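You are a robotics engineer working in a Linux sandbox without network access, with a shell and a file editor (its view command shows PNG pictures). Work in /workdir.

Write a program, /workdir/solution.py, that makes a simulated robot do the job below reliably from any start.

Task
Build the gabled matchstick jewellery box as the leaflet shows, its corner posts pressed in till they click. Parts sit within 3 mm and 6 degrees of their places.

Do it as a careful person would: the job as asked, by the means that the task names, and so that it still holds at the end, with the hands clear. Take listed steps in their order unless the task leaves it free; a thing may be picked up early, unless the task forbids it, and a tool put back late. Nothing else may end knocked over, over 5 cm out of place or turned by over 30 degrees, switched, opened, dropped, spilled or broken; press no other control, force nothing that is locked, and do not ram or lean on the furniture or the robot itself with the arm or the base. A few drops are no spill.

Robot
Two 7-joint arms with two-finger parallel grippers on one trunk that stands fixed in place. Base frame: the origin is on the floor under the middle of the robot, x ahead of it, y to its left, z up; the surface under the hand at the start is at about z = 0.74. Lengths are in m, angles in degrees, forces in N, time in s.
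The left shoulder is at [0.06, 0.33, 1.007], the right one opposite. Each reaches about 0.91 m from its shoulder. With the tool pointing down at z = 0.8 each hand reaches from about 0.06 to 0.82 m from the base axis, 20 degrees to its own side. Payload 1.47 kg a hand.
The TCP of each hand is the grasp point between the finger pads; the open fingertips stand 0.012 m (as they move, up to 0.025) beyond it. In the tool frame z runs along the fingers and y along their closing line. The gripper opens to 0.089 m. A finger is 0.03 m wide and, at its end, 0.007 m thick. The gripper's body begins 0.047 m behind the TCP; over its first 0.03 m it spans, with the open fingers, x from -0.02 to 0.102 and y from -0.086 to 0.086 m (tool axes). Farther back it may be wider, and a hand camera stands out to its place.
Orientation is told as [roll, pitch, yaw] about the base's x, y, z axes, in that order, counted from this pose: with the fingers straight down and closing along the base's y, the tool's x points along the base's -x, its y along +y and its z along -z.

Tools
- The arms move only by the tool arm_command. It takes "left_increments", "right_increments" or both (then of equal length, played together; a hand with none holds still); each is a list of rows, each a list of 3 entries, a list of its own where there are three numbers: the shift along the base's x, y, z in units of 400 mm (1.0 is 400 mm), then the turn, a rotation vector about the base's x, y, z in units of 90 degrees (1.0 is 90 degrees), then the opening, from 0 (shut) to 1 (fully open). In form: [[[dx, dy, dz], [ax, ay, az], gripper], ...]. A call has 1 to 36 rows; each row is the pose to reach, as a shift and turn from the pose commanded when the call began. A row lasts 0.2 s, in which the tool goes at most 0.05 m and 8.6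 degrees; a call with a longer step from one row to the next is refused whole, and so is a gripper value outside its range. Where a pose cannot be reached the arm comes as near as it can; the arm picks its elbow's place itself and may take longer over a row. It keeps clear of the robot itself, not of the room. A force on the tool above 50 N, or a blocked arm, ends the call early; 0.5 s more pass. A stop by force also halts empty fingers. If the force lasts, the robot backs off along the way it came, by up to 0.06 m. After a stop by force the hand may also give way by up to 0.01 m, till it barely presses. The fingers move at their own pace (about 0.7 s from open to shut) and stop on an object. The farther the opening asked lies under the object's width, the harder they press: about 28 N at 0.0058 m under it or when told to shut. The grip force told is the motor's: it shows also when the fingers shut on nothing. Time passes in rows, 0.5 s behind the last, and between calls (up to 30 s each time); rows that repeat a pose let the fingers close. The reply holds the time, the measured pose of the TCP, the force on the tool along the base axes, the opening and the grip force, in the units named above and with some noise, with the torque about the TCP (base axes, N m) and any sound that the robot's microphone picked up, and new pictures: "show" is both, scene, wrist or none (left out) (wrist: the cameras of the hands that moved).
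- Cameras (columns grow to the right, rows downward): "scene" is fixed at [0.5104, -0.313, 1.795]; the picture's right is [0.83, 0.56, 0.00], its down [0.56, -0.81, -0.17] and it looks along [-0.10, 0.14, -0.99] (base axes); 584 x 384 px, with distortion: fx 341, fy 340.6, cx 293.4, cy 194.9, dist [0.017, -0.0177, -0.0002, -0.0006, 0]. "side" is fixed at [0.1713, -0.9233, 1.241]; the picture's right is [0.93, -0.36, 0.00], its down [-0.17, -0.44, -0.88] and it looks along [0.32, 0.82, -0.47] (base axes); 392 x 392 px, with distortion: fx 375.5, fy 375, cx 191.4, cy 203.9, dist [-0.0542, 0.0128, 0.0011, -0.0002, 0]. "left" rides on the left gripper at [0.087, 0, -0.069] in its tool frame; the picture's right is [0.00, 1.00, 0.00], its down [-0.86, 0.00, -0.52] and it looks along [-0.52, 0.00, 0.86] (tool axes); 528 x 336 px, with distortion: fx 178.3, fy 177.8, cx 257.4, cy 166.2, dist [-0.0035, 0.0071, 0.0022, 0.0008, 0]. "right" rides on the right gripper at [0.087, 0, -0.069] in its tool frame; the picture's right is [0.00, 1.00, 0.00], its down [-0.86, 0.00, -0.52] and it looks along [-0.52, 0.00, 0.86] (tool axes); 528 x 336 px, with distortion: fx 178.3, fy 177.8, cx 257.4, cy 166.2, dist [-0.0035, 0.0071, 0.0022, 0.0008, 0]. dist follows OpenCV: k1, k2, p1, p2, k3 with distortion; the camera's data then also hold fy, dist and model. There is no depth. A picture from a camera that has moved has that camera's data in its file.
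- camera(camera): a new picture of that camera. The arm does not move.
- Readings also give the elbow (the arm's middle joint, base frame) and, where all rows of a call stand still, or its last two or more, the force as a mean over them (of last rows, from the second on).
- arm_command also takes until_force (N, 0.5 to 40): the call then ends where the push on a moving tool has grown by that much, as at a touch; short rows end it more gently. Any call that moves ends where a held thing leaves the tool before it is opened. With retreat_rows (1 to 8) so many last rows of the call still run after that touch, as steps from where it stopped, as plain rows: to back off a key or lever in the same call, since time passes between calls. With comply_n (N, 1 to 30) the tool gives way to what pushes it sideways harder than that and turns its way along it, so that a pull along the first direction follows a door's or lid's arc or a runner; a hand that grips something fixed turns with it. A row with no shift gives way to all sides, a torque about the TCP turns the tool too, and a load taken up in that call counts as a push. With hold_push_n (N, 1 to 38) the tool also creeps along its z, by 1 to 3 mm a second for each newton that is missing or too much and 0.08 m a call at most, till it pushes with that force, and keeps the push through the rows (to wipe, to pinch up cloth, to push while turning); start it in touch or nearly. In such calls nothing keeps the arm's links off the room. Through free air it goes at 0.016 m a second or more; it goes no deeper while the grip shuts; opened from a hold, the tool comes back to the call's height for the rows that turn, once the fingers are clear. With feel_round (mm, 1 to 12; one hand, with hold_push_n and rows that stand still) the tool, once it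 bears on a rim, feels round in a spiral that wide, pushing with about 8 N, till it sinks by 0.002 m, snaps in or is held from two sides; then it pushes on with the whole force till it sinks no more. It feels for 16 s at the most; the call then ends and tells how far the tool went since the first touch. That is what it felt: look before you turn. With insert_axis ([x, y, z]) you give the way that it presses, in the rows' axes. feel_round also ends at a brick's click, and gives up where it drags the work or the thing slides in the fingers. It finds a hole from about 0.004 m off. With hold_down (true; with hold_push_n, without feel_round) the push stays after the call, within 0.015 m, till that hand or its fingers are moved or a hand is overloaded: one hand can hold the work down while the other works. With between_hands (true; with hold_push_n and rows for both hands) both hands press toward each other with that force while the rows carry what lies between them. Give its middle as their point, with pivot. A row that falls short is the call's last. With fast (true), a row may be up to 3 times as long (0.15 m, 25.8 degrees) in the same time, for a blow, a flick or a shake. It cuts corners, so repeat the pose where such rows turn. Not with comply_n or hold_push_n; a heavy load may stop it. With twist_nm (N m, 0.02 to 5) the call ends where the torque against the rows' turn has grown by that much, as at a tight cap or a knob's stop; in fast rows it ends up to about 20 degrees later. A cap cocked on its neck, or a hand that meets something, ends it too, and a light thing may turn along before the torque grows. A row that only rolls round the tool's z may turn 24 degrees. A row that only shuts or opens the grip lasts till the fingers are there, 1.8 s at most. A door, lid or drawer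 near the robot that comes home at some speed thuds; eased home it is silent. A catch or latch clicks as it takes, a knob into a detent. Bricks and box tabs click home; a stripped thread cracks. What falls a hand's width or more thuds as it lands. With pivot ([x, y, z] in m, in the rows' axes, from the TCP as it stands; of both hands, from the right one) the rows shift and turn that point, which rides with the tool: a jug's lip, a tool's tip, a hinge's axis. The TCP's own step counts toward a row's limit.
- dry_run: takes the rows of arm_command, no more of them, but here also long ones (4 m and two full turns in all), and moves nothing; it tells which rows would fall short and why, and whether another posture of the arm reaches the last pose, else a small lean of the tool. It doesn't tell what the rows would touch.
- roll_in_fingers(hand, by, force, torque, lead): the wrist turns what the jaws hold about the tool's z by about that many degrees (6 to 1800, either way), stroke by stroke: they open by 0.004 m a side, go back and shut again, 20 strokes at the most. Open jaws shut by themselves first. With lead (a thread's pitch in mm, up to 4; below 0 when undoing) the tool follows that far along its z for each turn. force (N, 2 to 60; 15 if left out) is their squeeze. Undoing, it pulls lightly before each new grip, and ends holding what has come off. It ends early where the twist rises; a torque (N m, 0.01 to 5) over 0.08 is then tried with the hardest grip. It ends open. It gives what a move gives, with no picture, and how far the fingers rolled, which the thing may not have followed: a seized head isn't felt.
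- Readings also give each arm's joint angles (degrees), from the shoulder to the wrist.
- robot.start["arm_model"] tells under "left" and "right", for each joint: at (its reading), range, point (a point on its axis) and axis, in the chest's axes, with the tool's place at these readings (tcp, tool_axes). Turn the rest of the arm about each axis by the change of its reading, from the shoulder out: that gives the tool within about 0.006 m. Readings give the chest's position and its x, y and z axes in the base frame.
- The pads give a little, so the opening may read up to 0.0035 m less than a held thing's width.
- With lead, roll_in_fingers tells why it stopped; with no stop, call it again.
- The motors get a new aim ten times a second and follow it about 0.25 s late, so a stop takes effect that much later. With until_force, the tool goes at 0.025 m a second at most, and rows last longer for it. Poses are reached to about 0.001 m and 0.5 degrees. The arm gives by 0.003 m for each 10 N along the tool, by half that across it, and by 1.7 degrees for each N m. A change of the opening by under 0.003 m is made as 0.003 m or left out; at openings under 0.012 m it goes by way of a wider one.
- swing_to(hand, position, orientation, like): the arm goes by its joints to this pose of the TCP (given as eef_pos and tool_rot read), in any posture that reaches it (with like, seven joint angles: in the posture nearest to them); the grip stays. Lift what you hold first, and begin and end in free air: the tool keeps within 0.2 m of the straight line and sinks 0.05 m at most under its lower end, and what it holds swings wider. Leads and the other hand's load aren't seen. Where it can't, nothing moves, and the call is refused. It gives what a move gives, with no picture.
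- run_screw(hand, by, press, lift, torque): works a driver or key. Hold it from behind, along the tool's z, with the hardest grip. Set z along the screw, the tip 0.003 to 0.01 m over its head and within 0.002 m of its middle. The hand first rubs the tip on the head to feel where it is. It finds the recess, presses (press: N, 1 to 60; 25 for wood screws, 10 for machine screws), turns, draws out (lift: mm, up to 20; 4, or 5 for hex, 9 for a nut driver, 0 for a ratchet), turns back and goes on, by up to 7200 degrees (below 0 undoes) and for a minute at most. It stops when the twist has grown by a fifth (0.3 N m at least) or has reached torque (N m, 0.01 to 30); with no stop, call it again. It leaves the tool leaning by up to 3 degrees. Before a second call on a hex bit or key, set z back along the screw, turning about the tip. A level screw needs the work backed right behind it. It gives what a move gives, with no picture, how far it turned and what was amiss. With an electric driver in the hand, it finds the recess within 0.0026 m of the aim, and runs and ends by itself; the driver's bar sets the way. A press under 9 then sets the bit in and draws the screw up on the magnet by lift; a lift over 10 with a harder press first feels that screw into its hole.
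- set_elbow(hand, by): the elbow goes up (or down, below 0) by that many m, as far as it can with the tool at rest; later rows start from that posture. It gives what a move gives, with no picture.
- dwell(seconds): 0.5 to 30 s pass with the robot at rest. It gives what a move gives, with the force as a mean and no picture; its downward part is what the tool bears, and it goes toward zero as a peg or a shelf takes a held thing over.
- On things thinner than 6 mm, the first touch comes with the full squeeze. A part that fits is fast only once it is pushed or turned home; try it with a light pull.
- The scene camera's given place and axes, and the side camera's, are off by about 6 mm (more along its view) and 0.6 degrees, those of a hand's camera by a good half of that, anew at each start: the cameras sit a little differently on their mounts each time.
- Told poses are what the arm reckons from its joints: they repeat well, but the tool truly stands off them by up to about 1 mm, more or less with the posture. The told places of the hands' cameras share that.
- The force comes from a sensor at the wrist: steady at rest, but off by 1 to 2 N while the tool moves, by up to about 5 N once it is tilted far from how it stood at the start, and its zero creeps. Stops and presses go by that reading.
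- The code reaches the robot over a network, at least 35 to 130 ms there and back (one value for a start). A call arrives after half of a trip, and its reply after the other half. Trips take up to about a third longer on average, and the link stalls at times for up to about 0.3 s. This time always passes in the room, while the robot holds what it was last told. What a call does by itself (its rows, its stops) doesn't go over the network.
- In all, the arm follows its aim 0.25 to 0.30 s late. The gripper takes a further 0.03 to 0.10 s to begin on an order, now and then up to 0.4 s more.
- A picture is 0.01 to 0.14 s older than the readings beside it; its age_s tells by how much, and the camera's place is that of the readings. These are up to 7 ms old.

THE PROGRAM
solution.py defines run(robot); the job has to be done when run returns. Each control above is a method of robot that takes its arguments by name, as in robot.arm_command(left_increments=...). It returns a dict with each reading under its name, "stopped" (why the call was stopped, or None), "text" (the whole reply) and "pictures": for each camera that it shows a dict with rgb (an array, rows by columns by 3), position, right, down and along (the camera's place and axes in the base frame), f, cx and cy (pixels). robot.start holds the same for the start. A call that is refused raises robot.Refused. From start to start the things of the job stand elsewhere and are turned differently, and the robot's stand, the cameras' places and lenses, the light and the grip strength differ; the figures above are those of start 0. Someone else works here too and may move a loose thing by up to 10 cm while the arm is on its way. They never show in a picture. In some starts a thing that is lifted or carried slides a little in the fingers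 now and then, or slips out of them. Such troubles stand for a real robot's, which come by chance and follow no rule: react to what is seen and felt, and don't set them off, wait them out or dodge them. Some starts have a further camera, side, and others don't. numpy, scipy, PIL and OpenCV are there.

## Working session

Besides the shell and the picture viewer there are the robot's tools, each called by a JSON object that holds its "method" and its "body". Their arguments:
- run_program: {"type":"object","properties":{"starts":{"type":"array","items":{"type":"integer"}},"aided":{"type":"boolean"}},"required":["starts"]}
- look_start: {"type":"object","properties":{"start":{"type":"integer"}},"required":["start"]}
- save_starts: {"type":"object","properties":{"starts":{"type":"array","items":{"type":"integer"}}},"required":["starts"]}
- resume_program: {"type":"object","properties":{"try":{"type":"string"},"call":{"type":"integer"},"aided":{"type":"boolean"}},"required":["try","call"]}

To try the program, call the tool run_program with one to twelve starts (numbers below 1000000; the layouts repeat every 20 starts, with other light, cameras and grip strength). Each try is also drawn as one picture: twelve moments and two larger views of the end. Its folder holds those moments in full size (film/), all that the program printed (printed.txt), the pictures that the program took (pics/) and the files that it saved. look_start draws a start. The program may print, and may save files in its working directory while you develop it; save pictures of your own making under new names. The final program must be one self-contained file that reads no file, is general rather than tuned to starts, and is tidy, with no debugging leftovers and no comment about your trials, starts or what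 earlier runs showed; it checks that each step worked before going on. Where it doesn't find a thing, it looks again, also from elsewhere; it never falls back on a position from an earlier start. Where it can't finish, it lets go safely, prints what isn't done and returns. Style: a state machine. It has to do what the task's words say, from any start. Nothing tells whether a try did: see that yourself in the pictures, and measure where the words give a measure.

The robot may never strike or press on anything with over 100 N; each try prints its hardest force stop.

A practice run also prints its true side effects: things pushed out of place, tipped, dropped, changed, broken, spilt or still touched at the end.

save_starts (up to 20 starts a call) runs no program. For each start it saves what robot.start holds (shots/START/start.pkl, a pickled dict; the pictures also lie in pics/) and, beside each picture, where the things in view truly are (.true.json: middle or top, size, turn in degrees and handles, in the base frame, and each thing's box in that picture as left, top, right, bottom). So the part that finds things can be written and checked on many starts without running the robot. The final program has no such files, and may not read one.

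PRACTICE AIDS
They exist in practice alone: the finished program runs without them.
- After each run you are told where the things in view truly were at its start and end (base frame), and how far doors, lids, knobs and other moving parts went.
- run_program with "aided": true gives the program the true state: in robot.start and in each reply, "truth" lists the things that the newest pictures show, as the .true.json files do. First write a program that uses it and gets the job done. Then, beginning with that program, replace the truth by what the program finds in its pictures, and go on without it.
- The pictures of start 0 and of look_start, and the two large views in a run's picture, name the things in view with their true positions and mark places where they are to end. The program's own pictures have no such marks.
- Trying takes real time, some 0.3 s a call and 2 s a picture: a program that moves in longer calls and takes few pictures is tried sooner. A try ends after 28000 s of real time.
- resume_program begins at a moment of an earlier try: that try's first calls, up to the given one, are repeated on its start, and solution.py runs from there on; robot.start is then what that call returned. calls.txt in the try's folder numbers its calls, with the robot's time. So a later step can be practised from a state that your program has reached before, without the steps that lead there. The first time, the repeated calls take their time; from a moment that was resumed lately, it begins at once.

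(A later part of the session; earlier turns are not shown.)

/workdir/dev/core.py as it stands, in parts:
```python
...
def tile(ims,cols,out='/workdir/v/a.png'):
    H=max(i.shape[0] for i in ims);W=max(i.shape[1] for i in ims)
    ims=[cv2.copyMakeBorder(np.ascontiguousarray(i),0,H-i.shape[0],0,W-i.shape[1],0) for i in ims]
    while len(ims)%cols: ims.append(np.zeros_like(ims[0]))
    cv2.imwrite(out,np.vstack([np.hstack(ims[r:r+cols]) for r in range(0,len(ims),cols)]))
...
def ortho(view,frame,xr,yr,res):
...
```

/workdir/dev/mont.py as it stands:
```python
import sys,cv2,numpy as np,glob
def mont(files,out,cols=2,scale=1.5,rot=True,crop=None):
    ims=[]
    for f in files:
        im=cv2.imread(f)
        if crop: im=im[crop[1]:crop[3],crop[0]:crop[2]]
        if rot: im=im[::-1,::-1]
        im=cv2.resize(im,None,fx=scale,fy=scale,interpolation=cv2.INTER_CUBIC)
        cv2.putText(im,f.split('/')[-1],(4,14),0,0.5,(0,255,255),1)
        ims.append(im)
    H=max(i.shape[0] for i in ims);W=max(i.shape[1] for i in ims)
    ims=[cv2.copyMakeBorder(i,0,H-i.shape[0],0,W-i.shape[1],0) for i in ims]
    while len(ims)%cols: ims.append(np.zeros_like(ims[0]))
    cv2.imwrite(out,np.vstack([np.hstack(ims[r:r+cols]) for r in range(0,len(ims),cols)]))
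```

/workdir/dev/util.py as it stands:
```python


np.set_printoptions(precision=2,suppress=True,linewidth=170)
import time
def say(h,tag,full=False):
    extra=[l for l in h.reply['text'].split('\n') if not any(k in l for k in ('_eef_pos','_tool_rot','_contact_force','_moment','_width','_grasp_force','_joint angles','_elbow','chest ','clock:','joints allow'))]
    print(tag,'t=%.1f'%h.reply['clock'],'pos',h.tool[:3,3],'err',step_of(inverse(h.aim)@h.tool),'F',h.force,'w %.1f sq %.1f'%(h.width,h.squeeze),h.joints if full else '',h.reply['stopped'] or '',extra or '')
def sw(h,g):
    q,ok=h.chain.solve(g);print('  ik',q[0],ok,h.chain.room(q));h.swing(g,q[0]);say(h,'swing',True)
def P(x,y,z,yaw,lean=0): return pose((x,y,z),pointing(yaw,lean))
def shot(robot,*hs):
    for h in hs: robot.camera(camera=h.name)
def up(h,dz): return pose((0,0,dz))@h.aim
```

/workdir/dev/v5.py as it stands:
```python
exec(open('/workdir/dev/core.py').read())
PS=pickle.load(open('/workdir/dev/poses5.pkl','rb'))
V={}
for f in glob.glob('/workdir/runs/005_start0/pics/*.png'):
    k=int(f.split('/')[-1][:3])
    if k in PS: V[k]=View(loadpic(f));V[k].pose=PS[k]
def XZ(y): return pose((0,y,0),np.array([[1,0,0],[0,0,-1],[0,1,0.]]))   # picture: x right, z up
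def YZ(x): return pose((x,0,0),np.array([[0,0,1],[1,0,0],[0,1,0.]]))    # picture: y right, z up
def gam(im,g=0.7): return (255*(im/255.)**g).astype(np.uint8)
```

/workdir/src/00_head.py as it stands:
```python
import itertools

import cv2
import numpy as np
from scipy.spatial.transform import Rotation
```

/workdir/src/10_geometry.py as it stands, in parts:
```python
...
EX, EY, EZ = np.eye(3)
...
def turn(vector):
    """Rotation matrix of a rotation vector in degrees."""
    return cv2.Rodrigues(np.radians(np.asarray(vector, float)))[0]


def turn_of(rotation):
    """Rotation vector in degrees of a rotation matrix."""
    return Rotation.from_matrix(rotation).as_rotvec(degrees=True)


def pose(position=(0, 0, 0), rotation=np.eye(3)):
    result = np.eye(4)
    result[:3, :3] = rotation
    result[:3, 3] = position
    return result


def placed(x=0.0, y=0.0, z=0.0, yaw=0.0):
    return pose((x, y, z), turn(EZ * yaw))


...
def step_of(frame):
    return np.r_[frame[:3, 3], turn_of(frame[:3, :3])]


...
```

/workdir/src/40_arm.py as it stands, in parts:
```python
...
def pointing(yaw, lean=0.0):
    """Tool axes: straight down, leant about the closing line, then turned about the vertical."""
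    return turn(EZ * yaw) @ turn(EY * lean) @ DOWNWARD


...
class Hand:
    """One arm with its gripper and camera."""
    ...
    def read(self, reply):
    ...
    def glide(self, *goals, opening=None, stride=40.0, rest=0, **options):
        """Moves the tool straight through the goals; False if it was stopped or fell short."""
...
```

```bash
cd /workdir && cat > dev/exp6.py <<'E'
def lens_at(p,yaw,lean):
    Rm=pointing(yaw,lean);return pose(np.array(p)-Rm@np.array([87,0,-69]),Rm)
def run(robot):
    L=Hand(robot,'left');R=Hand(robot,'right')
    sw(L,P(400,400,1000,180));sw(R,P(400,-300,1000,180))
    sw(R,P(550,-150,900,200))
    def e(): return R.tool[:3,3]-R.aim[:3,3]
    def show(tag,out): print(tag);print(np.array(out).T)
    base=R.aim.copy()
    out=[]
    for k in range(10): R.glide();out.append(e())
    show('still',out);out=[]
    for k in range(10): R.glide(pose((0,0,3))@base,base);out.append(e())
    show('updown3',out);out=[]
    for k in range(10): R.glide(pose((0,0,20))@base,base);out.append(e())
    show('updown20',out);out=[]
    for k in range(14): R.glide(pose((0,0,-2*k))@base);out.append(e())
    show('down2',out);out=[]
    R.glide(base)
    for k in range(14): R.glide(pose((0.15*k,0,3))@base,pose((0.15*k,0,0))@base);out.append(e())
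    show('xsteps updown',out);out=[]
    R.glide(base)
    for k in range(14): R.glide(pose((0.25*k,0,0))@base,comply_n=20);out.append(e())
    show('comply x .25',out);out=[]
    R.glide(base)
    for k in range(14): R.glide(pose((0,0,-2*k))@base,comply_n=20);out.append(e())
    show('comply down2',out);out=[]
    R.glide(base)
    for k in range(14): R.glide(pose((0,0,-2*k))@base,until_force=20);out.append(e())
    show('until down2',out);out=[]
    R.glide(base)
    for k in range(14): R.glide(base@pose((0,0,0),turn(EZ*0.1*k)));out.append(np.r_[e(),turn_of(R.tool[:3,:3]@R.aim[:3,:3].T)])
    show('yaw .1',out);out=[]
    R.glide(base)
    for k in range(8): R.glide(hold_push_n=2);out.append(R.tool[:3,3]-base[:3,3])
    show('hold push',out);print(R.reply['text'])
    R.aim=R.tool.copy()
    R.glide(P(450,-250,1000,270));R.glide(P(412,-125,900,270),opening=30)
    R.glide(P(412,-125,795,270));R.glide(opening=0);say(R,'shut');g=R.aim.copy();R.glide(P(412,-125,900,270));R.glide(P(450,-200,1120,270))
    lens=np.array([450,20,1100.])
    sw(L,lens_at(lens,90,100))
    for yaw,lean in [(270,0),(180,0),(270,65)]:
        Rm=pointing(yaw,lean);p=lens+[0,-150,0]-Rm[:,2]*44
        R.glide(pose(p,Rm));shot(robot,L);print(R.tool)
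    R.glide(P(450,-200,1120,270));L.glide(pose((0,200,0))@L.aim);sw(L,P(400,400,1000,180))
    R.glide(P(412,-125,900,270));R.glide(g);R.glide(opening=30);R.glide(P(412,-125,900,270))
E
cat src/00_head.py src/10_geometry.py src/40_arm.py dev/util.py dev/exp6.py > solution.py
```

```text
(no output)
```

{"method": "run_program", "body": {"starts": [0], "aided": true}}

```text
start 0: the program ran to its end; ended at 159 s after 151 calls; force stops 0; side effects: none; picture: runs/009_start0/film.png
truly, at the start (base frame, m): ring cushion middle [0.393, -0.268, 0.763], turned 94.0 degrees; earring dish middle [0.375, -0.364, 0.763], turned -22.0 degrees; earring dish middle [0.34, -0.436, 0.763], turned 144.0 degrees; long wall middle [0.627, 0.145, 0.788], turned -90.0 degrees; long wall middle [0.58, 0.145, 0.788], turned -90.0 degrees; end wall middle [0.533, 0.2, 0.788], turned -90.0 degrees; end wall middle [0.533, 0.09, 0.788], turned -90.0 degrees; lid board middle [0.412, -0.125, 0.769], turned -90.0 degrees; gable end middle [0.432, 0.15, 0.778], turned -90.0 degrees; gable end middle [0.484, 0.15, 0.778], turned 90.0 degrees; roof panel middle [0.487, -0.35, 0.762], turned -90.0 degrees; roof panel middle [0.599, -0.35, 0.762], turned 90.0 degrees; ridge middle [0.562, -0.493, 0.769], turned 0.0 degrees; finial middle [0.327, -0.501, 0.752], turned -144.0 degrees; finial middle [0.416, -0.445, 0.762], turned -168.0 degrees; corner post middle [0.373, 0.245, 0.794], turned -90.0 degrees
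truly, at the end (base frame, m): ring cushion middle [0.393, -0.268, 0.763], turned 94.0 degrees; earring dish middle [0.375, -0.364, 0.763], turned -22.0 degrees; earring dish middle [0.34, -0.436, 0.763], turned 144.0 degrees; long wall middle [0.627, 0.145, 0.788], turned -90.0 degrees; long wall middle [0.58, 0.145, 0.788], turned -90.0 degrees; end wall middle [0.533, 0.2, 0.788], turned -90.0 degrees; end wall middle [0.533, 0.09, 0.788], turned -90.0 degrees; lid board middle [0.417, -0.056, 0.769], turned -90.0 degrees; gable end middle [0.432, 0.15, 0.778], turned -90.0 degrees; gable end middle [0.484, 0.15, 0.778], turned 90.0 degrees; roof panel middle [0.487, -0.35, 0.762], turned -90.0 degrees; roof panel middle [0.599, -0.35, 0.762], turned 90.0 degrees; ridge middle [0.562, -0.493, 0.769], turned 0.0 degrees; finial middle [0.327, -0.501, 0.752], turned -144.0 degrees; finial middle [0.416, -0.445, 0.763], turned -168.0 degrees; corner post middle [0.373, 0.245, 0.794], turned -90.0 degrees
-0.1  0.2 -0.2 -0.1 -0.3]
 [-0.1 -0.4  0.1 -0.5  0.1 -0.3 -0.3 -0.3  0.2 -0.3  0.3 -0.3 -0.1 -0.3]]
yaw .1
[[-1.5 -1.5 -1.5 -1.5 -0.6 -0.7 -0.7 -0.7 -0.7 -0.7 -0.7 -0.7 -0.7 -0.7]
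 [ 0.5  0.5  0.5  0.5 -0.4 -0.3 -0.3 -0.3 -0.3 -0.3 -0.3 -0.3 -0.3 -0.3]
 [ 0.3  0.3  0.3  0.3  0.3  0.3  0.3  0.3  0.3  0.3  0.3  0.3  0.3  0.3]
 [ 0.   0.   0.   0.   0.   0.   0.   0.   0.   0.   0.   0.   0.   0. ]
 [ 0.   0.   0.   0.   0.   0.   0.   0.   0.   0.   0.   0.   0.   0. ]
 [ 0.   0.1  0.2  0.3 -0.2  0.   0.1  0.2  0.3 -0.2 -0.   0.1  0.2  0.3]]
hold push
[[-0.8 -1.  -0.9 -0.9 -0.8 -0.7 -0.7 -0.9]
 [-0.3 -0.4 -0.6 -0.6 -0.5 -0.5 -0.5 -0.5]
 [-1.  -1.8 -3.1 -3.  -4.  -5.2 -6.3 -7.5]]
clock: 124.5
left_eef_pos: [0.4003, 0.4002, 1.0004]
left_tool_rot: [0.2, 0.0, 179.9]
left_contact_force: [0.1, 0.2, -0.1]
left_moment: [-0.03, 0.01, 0.0]
left_width: 0.0889
left_grasp_force: 0.1
left_joint angles: [-10.8, -25.0, -0.8, 135.6, -0.2, 69.5, -11.6]
left_elbow: [-0.015, 0.3158, 1.295]
right_eef_pos: [0.5491, -0.1505, 0.8925]
right_tool_rot: [0.0, 0.0, -160.0]
right_contact_force: [0.0, 0.2, -0.2]
right_moment: [-0.03, -0.01, 0.0]
right_width: 0.0889
right_grasp_force: 0.2
right_joint angles: [17.7, 14.2, 2.6, 111.9, -0.8, 53.9, 0.8]
right_elbow: [0.176, -0.2901, 1.278]
right joints allow a turn about the tool's z of: [180.0, -180.0]
chest position: [0.0001, -0.0001, 1.0071]
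chest axes: [[1.0, 0.0, 0.0], [0.0, 1.0, 0.0], [0.0, 0.0, 1.0]]
shut t=130.9 pos [ 411.4 -124.4  795. ] err [ 0.6 -0.6  0.   0.2  0.2 -0.1] F [-0.1  0.1 -0.1] w 0.0 sq 22.1   ['left_mean force: [0.08, 0.05, -0.09]', 'right_mean force: [-0.04, 0.1, -0.18]']
  ik [  21.6    12.56    0.1   132.21  113.45   86.08 -147.51] [ True] [27.49]
swing t=137.5 pos [ 450.5  -63.1 1025.8] err [-0.5  -0.5  -0.05  0.09  0.1   0.14] F [ 2.7 -0.7 -0.8] w 88.9 sq 0.1 [  19.9   12.7    1.8  132.2  113.4   85.8 -147.9]  
[[   0.     1.    -0.   449.2]
 [   1.    -0.     0.  -129.6]
 [   0.    -0.    -1.  1144.5]
 [   0.     0.     0.     1. ]]
[[   1.    -0.    -0.   450. ]
 [  -0.    -1.     0.  -129.3]
 [  -0.    -0.    -1.  1144.2]
 [   0.     0.     0.     1. ]]
[[   0.      1.      0.    450.1 ]
 [   0.42   -0.      0.91 -169.2 ]
 [   0.91   -0.     -0.42 1119.  ]
 [   0.      0.      0.      1.  ]]
  ik [-11.62 -25.11   0.   135.7   -0.    69.4  -11.64] [ True] [45.3]
swing t=153.2 pos [400.  400.3 999.9] err [ 0.  -0.3  0.1  0.   0.1 -0.1] F [-0.3  0.2  0. ] w 88.9 sq 0.0 [-12.3 -25.2   0.5 135.8   0.2  69.3 -11.7]
```

```bash
cd /workdir && sed -n 7,42p runs/009_start0/printed.txt | cut -c1-150
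```

```text
still
[[ 0.2  0.2  0.2  0.2  0.2  0.2  0.2  0.2  0.2  0.2]
 [-0.1 -0.1 -0.1 -0.1 -0.1 -0.1 -0.1 -0.1 -0.1 -0.1]
 [ 0.3  0.4  0.4  0.4  0.4  0.4  0.4  0.4  0.4  0.4]]
updown3
[[ 0.   0.   0.2  0.3  0.1  0.  -0.4 -0.2  0.1  0.1]
 [-0.1 -0.1 -0.1  0.  -0.1 -0.2 -0.3 -0.2 -0.1 -0.1]
 [ 0.3 -0.2 -0.2  0.2  0.3  0.1 -0.2  0.1  0.3  0.2]]
updown20
[[ 0.1 -0.2  0.2  0.4  0.3 -0.1  0.2 -0.2 -0.1  0.5]
 [ 0.3 -0.2  0.1  0.1 -0.1  0.1  0.1  0.5 -0.1  0.1]
 [ 0.   0.4  1.   0.   0.5 -0.1  0.5 -0.3  0.7 -0.2]]
down2
[[ 0.2 -0.1  0.2  0.2  0.2 -0.4 -0.7 -0.3 -0.2 -0.1 -0.3 -0.2 -0.1 -0.3]
 [ 0.2  0.2  0.2  0.4  0.4  0.  -0.1 -0.1  0.   0.1  0.  -0.1 -0.1 -0.1]
 [ 0.  -0.2  0.  -0.3 -0.2 -0.5 -0.1 -0.7  0.  -0.7  0.4 -0.1 -0.1 -0.1]]
xsteps updown
[[ 0.1   0.05  0.    0.05 -0.2  -0.55 -0.5  -0.15 -0.4  -0.75 -0.6  -0.05 -0.3  -0.65]
 [-0.2  -0.2  -0.2   0.   -0.2  -0.3  -0.2   0.1  -0.1  -0.2  -0.1   0.4   0.2   0.1 ]
 [-0.3  -0.1   0.   -0.1  -0.2  -0.2   0.1   0.   -0.1  -0.2   0.1   0.1   0.   -0.1 ]]
comply x .25
[[-0.3  -0.55 -0.8  -1.05 -1.3  -0.05 -0.4  -0.65 -0.9  -1.15 -1.4  -0.85 -1.2  -1.45]
 [ 0.4   0.4   0.4   0.4   0.4  -0.2  -0.1  -0.1  -0.1  -0.1  -0.1   0.5   0.5   0.5 ]
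 [-0.2  -0.2  -0.2  -0.2  -0.2  -0.1   0.    0.    0.    0.    0.    0.3   0.3   0.3 ]]
comply down2
[[-0.6 -0.9 -0.6 -0.6 -1.  -1.1 -1.2 -1.3 -1.3 -1.3 -1.1 -0.9 -1.2 -1.1]
 [-0.1  0.1  0.   0.  -0.4 -0.5 -0.4 -0.6 -0.5 -0.7 -0.3 -0.6 -0.7 -0.5]
 [-0.1 -0.1 -0.2 -0.4 -0.6 -0.5  0.2 -0.5  0.3  0.2  0.1 -0.1 -0.1 -0.3]]
until down2
[[-0.6 -0.6 -0.5 -0.4 -0.3 -0.4 -0.5 -0.7 -0.5 -0.4 -0.8 -0.7 -0.6 -0.6]
 [-0.4 -0.2 -0.3 -0.3 -0.3 -0.1 -0.2 -0.1 -0.2 -0.1  0.2 -0.2 -0.1 -0.3]
 [-0.1 -0.4  0.1 -0.5  0.1 -0.3 -0.3 -0.3  0.2 -0.3  0.3 -0.3 -0.1 -0.3]]
yaw .1
[[-1.5 -1.5 -1.5 -1.5 -0.6 -0.7 -0.7 -0.7 -0.7 -0.7 -0.7 -0.7 -0.7 -0.7]
 [ 0.5  0.5  0.5  0.5 -0.4 -0.3 -0.3 -0.3 -0.3 -0.3 -0.3 -0.3 -0.3 -0.3]
 [ 0.3  0.3  0.3  0.3  0.3  0.3  0.3  0.3  0.3  0.3  0.3  0.3  0.3  0.3]
```

```bash
cd /workdir
python - <<'E'
exec(open('dev/v5.py').read())
a=ortho(V[10],placed(72,0,16),(-80,80),(-115,115),0.25)
b=ortho(V[15],placed(72,0,16),(-80,80),(-115,115),0.25)
tile([gam(a,0.9),gam(b,0.9)],2)
print(V[10].eye,V[15].eye)
exec(open('dev/mont.py').read())
d='runs/005_start0/pics/'
mont([d+'0%d_right.png'%k for k in (10,15,20,25,31,36)],'v/b.png',2,1.5)
E
```

```text
[ 98.16   0.55 136.03] [ 36.73 -69.41 110.8 ]
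```

View /workdir/v/a.png

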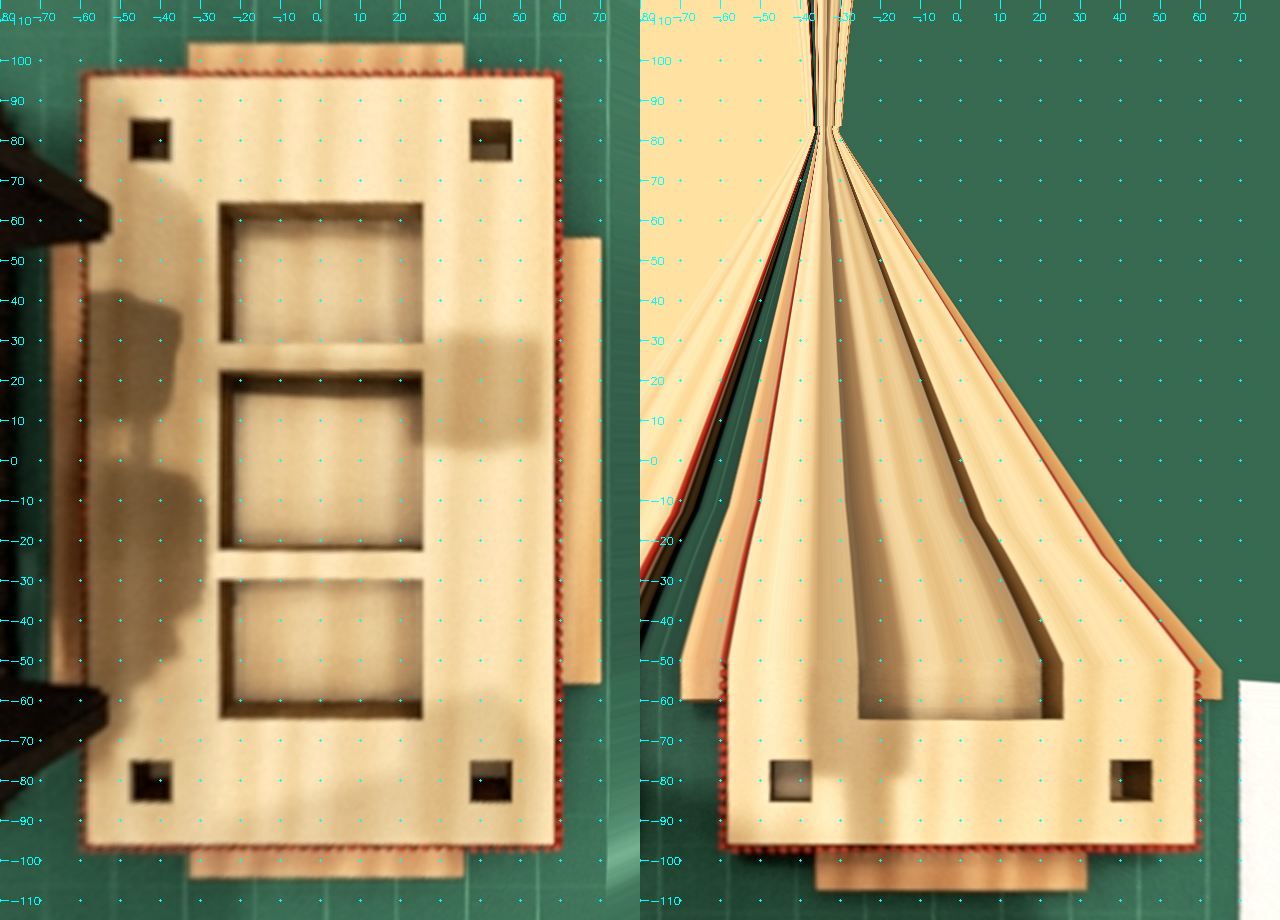

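View /workdir/v/b.png

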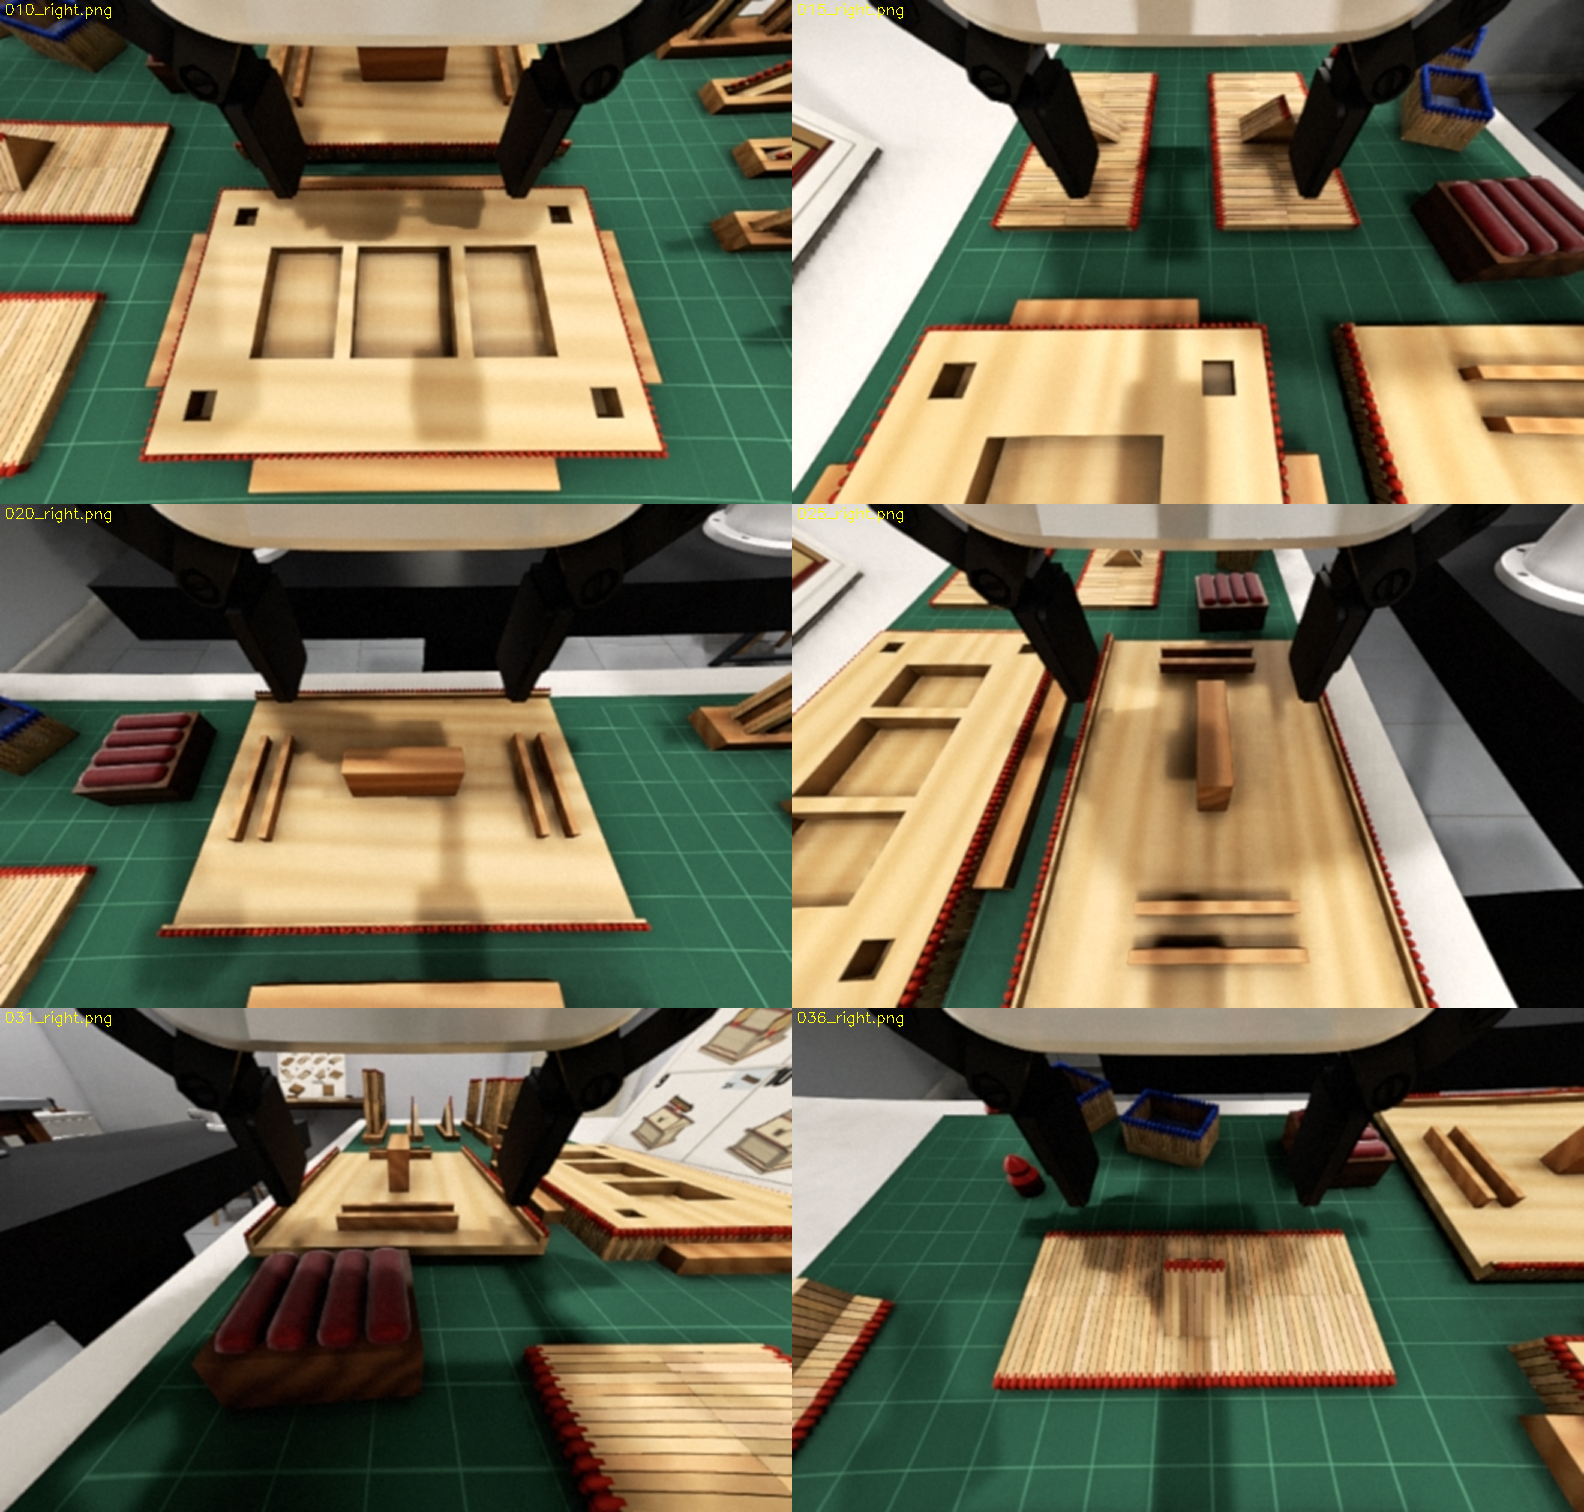

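```bash
cd /workdir && cat > dev/exp7.py <<'E'
def lens_at(p,yaw,lean):
    Rm=pointing(yaw,lean);return pose(np.array(p)-Rm@np.array([87,0,-69]),Rm)
def run(robot):
    L=Hand(robot,'left');R=Hand(robot,'right')
    sw(L,P(400,400,1000,180));sw(R,P(400,-300,1000,180))
    def lid():
        t=[t for t in robot.camera(camera='right')['truth'] if 'lid' in str(t.get('name',t))][0];print(t['middle']);return np.array(t['middle'])*1000
    for z in (1000,950,900,870,850,830,812):
        R.glide(P(412,-125,z,270),opening=30);p=lid()
        if abs(p[1]+125)>5: break
    R.glide(P(p[0],p[1],830,270));p=lid()
    R.glide(P(p[0],p[1],795,270));R.glide(opening=0);say(R,'shut');g=R.aim.copy();R.glide(up(R,100));R.glide(P(450,-200,1120,270))
    lens=np.array([450,20,1100.])
    sw(L,lens_at(lens,90,100))
    for yaw,lean in [(270,0),(180,0),(270,65),(270,30)]:
        Rm=pointing(yaw,lean);p=lens+[0,-150,0]-Rm[:,2]*44
        R.glide(pose(p,Rm));shot(robot,L);print(step_of(R.tool))
    R.glide(P(450,-200,1120,270));L.glide(pose((0,200,0))@L.aim);sw(L,P(400,400,1000,180))
    R.glide(pose((0,0,100))@g);R.glide(g);R.glide(opening=30);R.glide(up(R,100))
E
cat src/00_head.py src/10_geometry.py src/40_arm.py dev/util.py dev/exp7.py > solution.py; head -c 700 shots/0/pics/000_scene.true.json
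```

```text
{"time_s": 0.0, "things": [{"name": "ring cushion", "centre": [0.393, -0.268, 0.763], "size": [0.044, 0.05, 0.024], "yaw": 94.0, "tilt": 0, "foot_top_z": [0.751, 0.774], "box": [258, 208, 280, 229]}, {"name": "earring dish", "centre": [0.375, -0.364, 0.763], "size": [0.034, 0.05, 0.024], "yaw": -22.0, "tilt": 0, "foot_top_z": [0.751, 0.775], "box": [235, 232, 256, 251]}, {"name": "earring dish", "centre": [0.34, -0.436, 0.763], "size": [0.034, 0.05, 0.024], "yaw": 144.0, "tilt": 0, "foot_top_z": [0.751, 0.775], "box": [210, 247, 232, 264]}, {"name": "long wall", "centre": [0.627, 0.145, 0.788], "size": [0.149, 0.005, 0.075], "yaw": -90.0, "tilt": 0, "foot_top_z": [0.751, 0.826], "box": [393,
```

{"method": "run_program", "body": {"starts": [0], "aided": true}}

```text
start 0: the program crashed; ended at 10 s after 4 calls; force stops 0; side effects: none; picture: runs/010_start0/film.png
truly, at the start (base frame, m): ring cushion middle [0.393, -0.268, 0.763], turned 94.0 degrees; earring dish middle [0.375, -0.364, 0.763], turned -22.0 degrees; earring dish middle [0.34, -0.436, 0.763], turned 144.0 degrees; long wall middle [0.627, 0.145, 0.788], turned -90.0 degrees; long wall middle [0.58, 0.145, 0.788], turned -90.0 degrees; end wall middle [0.533, 0.2, 0.788], turned -90.0 degrees; end wall middle [0.533, 0.09, 0.788], turned -90.0 degrees; lid board middle [0.412, -0.125, 0.769], turned -90.0 degrees; gable end middle [0.432, 0.15, 0.778], turned -90.0 degrees; gable end middle [0.484, 0.15, 0.778], turned 90.0 degrees; roof panel middle [0.487, -0.35, 0.762], turned -90.0 degrees; roof panel middle [0.599, -0.35, 0.762], turned 90.0 degrees; ridge middle [0.562, -0.493, 0.769], turned 0.0 degrees; finial middle [0.327, -0.501, 0.752],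 turned -144.0 degrees; finial middle [0.416, -0.445, 0.762], turned -168.0 degrees; corner post middle [0.373, 0.245, 0.794], turned -90.0 degrees
truly, at the end (base frame, m): ring cushion middle [0.393, -0.268, 0.763], turned 94.0 degrees; earring dish middle [0.375, -0.364, 0.763], turned -22.0 degrees; earring dish middle [0.34, -0.436, 0.763], turned 144.0 degrees; long wall middle [0.627, 0.145, 0.788], turned -90.0 degrees; long wall middle [0.58, 0.145, 0.788], turned -90.0 degrees; end wall middle [0.533, 0.2, 0.788], turned -90.0 degrees; end wall middle [0.533, 0.09, 0.788], turned -90.0 degrees; lid board middle [0.412, -0.125, 0.769], turned -90.0 degrees; gable end middle [0.432, 0.15, 0.778], turned -90.0 degrees; gable end middle [0.484, 0.15, 0.778], turned 90.0 degrees; roof panel middle [0.487, -0.35, 0.762], turned -90.0 degrees; roof panel middle [0.599, -0.35, 0.762], turned 90.0 degrees; ridge middle [0.562, -0.493, 0.769], turned 0.0 degrees; finial middle [0.327, -0.501, 0.752], turned -144.0 degrees; finial middle [0.416, -0.445, 0.762], turned -168.0 degrees; corner post middle [0.373, 0.245, 0.794], turned -90.0 degrees
  ik [-11.62 -25.11   0.   135.7   -0.    69.4  -11.64] [ True] [45.3]
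swing t=3.5 pos [ 400.3  400.3 1000.4] err [ 0.3 -0.3 -0.4 -0.2 -0.   0.1] F [-0.1 -0.1  0. ] w 88.9 sq 0.0 [-10.9 -25.   -0.8 135.6  -0.2  69.5 -11.6]  
  ik [  5.03 -26.38  -0.   136.67   0.01  69.7    5.05] [ True] [44.33]
swing t=7.1 pos [ 399.9 -300.6 1000.1] err [-0.1  0.6 -0.1  0.   0.2 -0.1] F [ 0.1  0.1 -0.1] w 88.9 sq 0.0 [  5.2 -26.4  -0.2 136.7  -0.2  69.6   5. ]  
Traceback (most recent call last):
  File "solution.py", line 272, in run
    R.glide(P(412,-125,z,270),opening=30);p=lid()
                                            ~~~^^
  File "solution.py", line 270, in lid
    t=[t for t in robot.camera(camera='right')['truth'] if 'lid' in str(t.get('name',t))][0];print(t['middle']);return np.array(t['middle'])*1000
                                                                                                   ~^^^^^^^^^^
KeyError: 'middle'
```

```bash
cd /workdir && sed -i "s/t\['middle'\]/t['centre']/g" dev/exp7.py && cat src/00_head.py src/10_geometry.py src/40_arm.py dev/util.py dev/exp7.py > solution.py
```

```text
(no output)
```

{"method": "run_program", "body": {"starts": [0], "aided": true}}

```text
start 0: the program ran to its end; ended at 48 s after 38 calls; force stops 0; side effects: none; picture: runs/011_start0/film.png
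truly, at the start (base frame, m): ring cushion middle [0.393, -0.268, 0.763], turned 94.0 degrees; earring dish middle [0.375, -0.364, 0.763], turned -22.0 degrees; earring dish middle [0.34, -0.436, 0.763], turned 144.0 degrees; long wall middle [0.627, 0.145, 0.788], turned -90.0 degrees; long wall middle [0.58, 0.145, 0.788], turned -90.0 degrees; end wall middle [0.533, 0.2, 0.788], turned -90.0 degrees; end wall middle [0.533, 0.09, 0.788], turned -90.0 degrees; lid board middle [0.412, -0.125, 0.769], turned -90.0 degrees; gable end middle [0.432, 0.15, 0.778], turned -90.0 degrees; gable end middle [0.484, 0.15, 0.778], turned 90.0 degrees; roof panel middle [0.487, -0.35, 0.762], turned -90.0 degrees; roof panel middle [0.599, -0.35, 0.762], turned 90.0 degrees; ridge middle [0.562, -0.493, 0.769], turned 0.0 degrees; finial middle [0.327, -0.501, 0.752], turned -144.0 degrees; finial middle [0.416, -0.445, 0.762], turned -168.0 degrees; corner post middle [0.373, 0.245, 0.794], turned -90.0 degrees
truly, at the end (base frame, m): ring cushion middle [0.393, -0.268, 0.763], turned 94.0 degrees; earring dish middle [0.375, -0.364, 0.763], turned -22.0 degrees; earring dish middle [0.34, -0.436, 0.763], turned 144.0 degrees; long wall middle [0.627, 0.145, 0.788], turned -90.0 degrees; long wall middle [0.58, 0.145, 0.788], turned -90.0 degrees; end wall middle [0.533, 0.2, 0.788], turned -90.0 degrees; end wall middle [0.533, 0.09, 0.788], turned -90.0 degrees; lid board middle [0.412, -0.125, 0.769], turned -90.0 degrees; gable end middle [0.432, 0.15, 0.778], turned -90.0 degrees; gable end middle [0.484, 0.15, 0.778], turned 90.0 degrees; roof panel middle [0.487, -0.35, 0.762], turned -90.0 degrees; roof panel middle [0.599, -0.35, 0.762], turned 90.0 degrees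; ridge middle [0.562, -0.493, 0.769], turned 0.0 degrees; finial middle [0.327, -0.501, 0.752], turned -144.0 degrees; finial middle [0.416, -0.445, 0.763], turned -168.0 degrees; corner post middle [0.373, 0.245, 0.794], turned -90.0 degrees
  ik [-11.62 -25.11   0.   135.7   -0.    69.4  -11.64] [ True] [45.3]
swing t=3.5 pos [ 400.3  400.3 1000.4] err [ 0.3 -0.3 -0.4 -0.2 -0.   0.1] F [-0.1 -0.1  0. ] w 88.9 sq 0.0 [-10.9 -25.   -0.8 135.6  -0.2  69.5 -11.6]  
  ik [  5.03 -26.38  -0.   136.67   0.01  69.7    5.05] [ True] [44.33]
swing t=7.1 pos [ 399.9 -300.6 1000.1] err [-0.1  0.6 -0.1  0.   0.2 -0.1] F [ 0.1  0.1 -0.1] w 88.9 sq 0.0 [  5.2 -26.4  -0.2 136.7  -0.2  69.6   5. ]  
[0.412, -0.125, 0.769]
[0.412, -0.125, 0.769]
[0.412, -0.125, 0.769]
[0.412, -0.125, 0.769]
[0.412, -0.125, 0.769]
[0.412, -0.125, 0.769]
[0.412, -0.125, 0.769]
[0.412, -0.125, 0.769]
shut t=19.5 pos [ 412.  -125.1  795.2] err [-0.1  0.  -0.2  0.   0.  -0. ] F [-0.2 -0.3 -0.2] w 14.0 sq 28.3   ['left_mean force: [0.01, 0.04, -0.22]', 'right_mean force: [-0.22, -0.12, 0.05]']
  ik [  21.6    12.56    0.1   132.21  113.45   86.08 -147.51] [ True] [27.49]
swing t=26.3 pos [ 450.2  -63.3 1026.1] err [-0.24 -0.2   0.2   0.01  0.1  -0.11] F [ 2.6 -0.8 -0.9] w 88.9 sq 0.1 [  19.4   12.7    2.3  132.1  113.3   85.8 -147.6]  
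[ 449.9  -129.5  1144.3   127.45  127.01   -0.11]
[ 450.2  -129.9  1144.1  -179.8     0.16   -0.16]
[ 450.2  -170.3  1119.4   -87.33  -87.13  -55.83]
[ 450.6  -152.9  1138.3  -110.55 -110.17  -29.73]
  ik [-11.62 -25.11   0.   135.7   -0.    69.4  -11.64] [ True] [45.3]
swing t=42.6 pos [ 400.1  400.1 1000.2] err [ 0.1 -0.1 -0.2  0.1  0.1  0.1] F [ 0.   0.  -0.4] w 88.9 sq 0.1 [-12.  -25.2   0.3 135.7   0.1  69.3 -11.9]
```

```bash
cd /workdir && python - <<'E'
exec(open('dev/mont.py').read())
d='runs/011_start0/pics/'
fs=sorted(glob.glob(d+'*_left.png'))[1:];print(fs)
mont(fs,'v/a.png',2,1.8,rot=False,crop=(45,0,475,230))
E
```

```text
['runs/011_start0/pics/029_left.png', 'runs/011_start0/pics/031_left.png', 'runs/011_start0/pics/034_left.png', 'runs/011_start0/pics/036_left.png']
```

View /workdir/v/a.png

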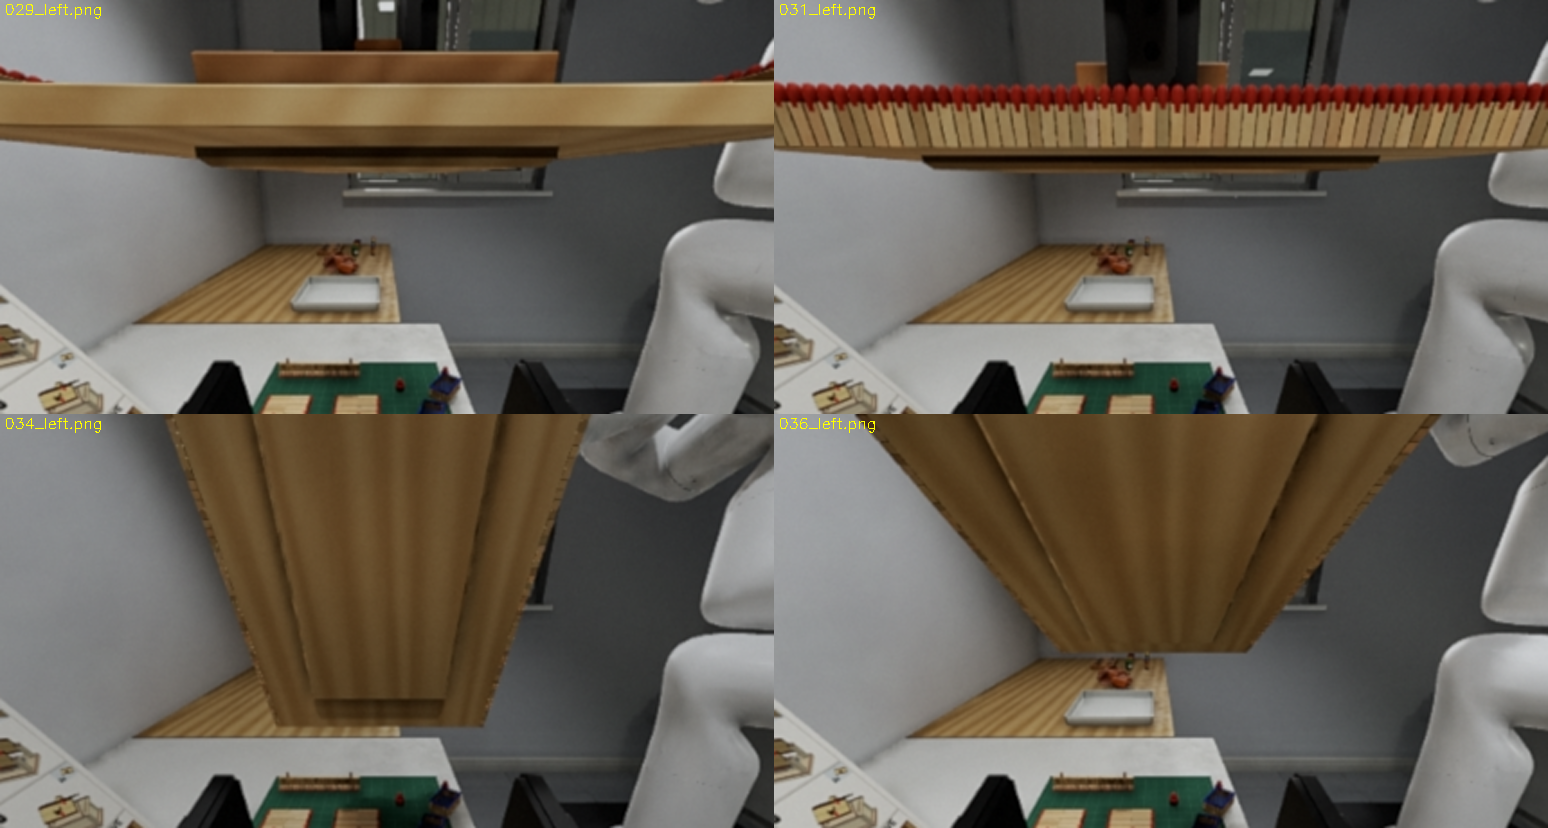

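```bash
cd /workdir && python - <<'E'
exec(open('dev/v5.py').read())
for k in sorted(V): print(k,V[k].eye,V[k].pose[:3,2])
exec(open('dev/mont.py').read())
d='runs/005_start0/pics/'
mont([d+'%03d_right.png'%k for k in (41,47,53,58,63,67,72)]+[d+'%03d_left.png'%k for k in (78,89,100,104,109)],'v/b.png',3,1.0)
E
```

```text
10 [ 98.16   0.55 136.03] [-0.37  0.   -0.93]
15 [ 36.73 -69.41 110.8 ] [-0.01 -0.52 -0.85]
20 [-21.32   0.42 142.42] [-0.52  0.   -0.85]
25 [-78.26  70.12 126.81] [-0.   -0.52 -0.85]
31 [ -82.01 -202.91   70.12] [ 0.    0.83 -0.56]
36 [  38.54 -224.54  111.88] [-0.52  0.   -0.85]
41 [  -9.4  -332.68   64.72] [ 0.    0.83 -0.55]
47 [  61.77 -318.96  121.05] [-0.01 -0.52 -0.85]
53 [  73.95 -462.29   57.37] [ 0.    0.92 -0.4 ]
58 [ 200.25 -364.16   63.86] [-0.88  0.   -0.47]
63 [ -51.13 -145.02  111.83] [-0.52  0.   -0.85]
67 [ -71.19 -274.53  111.07] [-0.52  0.   -0.85]
72 [-136.1  -442.84   65.84] [-0.    0.83 -0.55]
78 [-108.97  318.75  167.01] [-0.52 -0.   -0.85]
83 [-122.79  382.77  167.63] [ 0.   -0.52 -0.85]
89 [-125.28  147.88  101.34] [-0.01  0.95 -0.32]
95 [-213.47  245.31  100.92] [ 0.89 -0.32 -0.32]
100 [  0.84 273.16 166.68] [-0.52 -0.   -0.85]
104 [121.33 273.48 166.76] [-0.52 -0.   -0.85]
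109 [  4.52 432.93 105.41] [ 0.   -0.91 -0.41]
115 [  1.95 128.65 105.62] [-0.01  0.91 -0.4 ]
```

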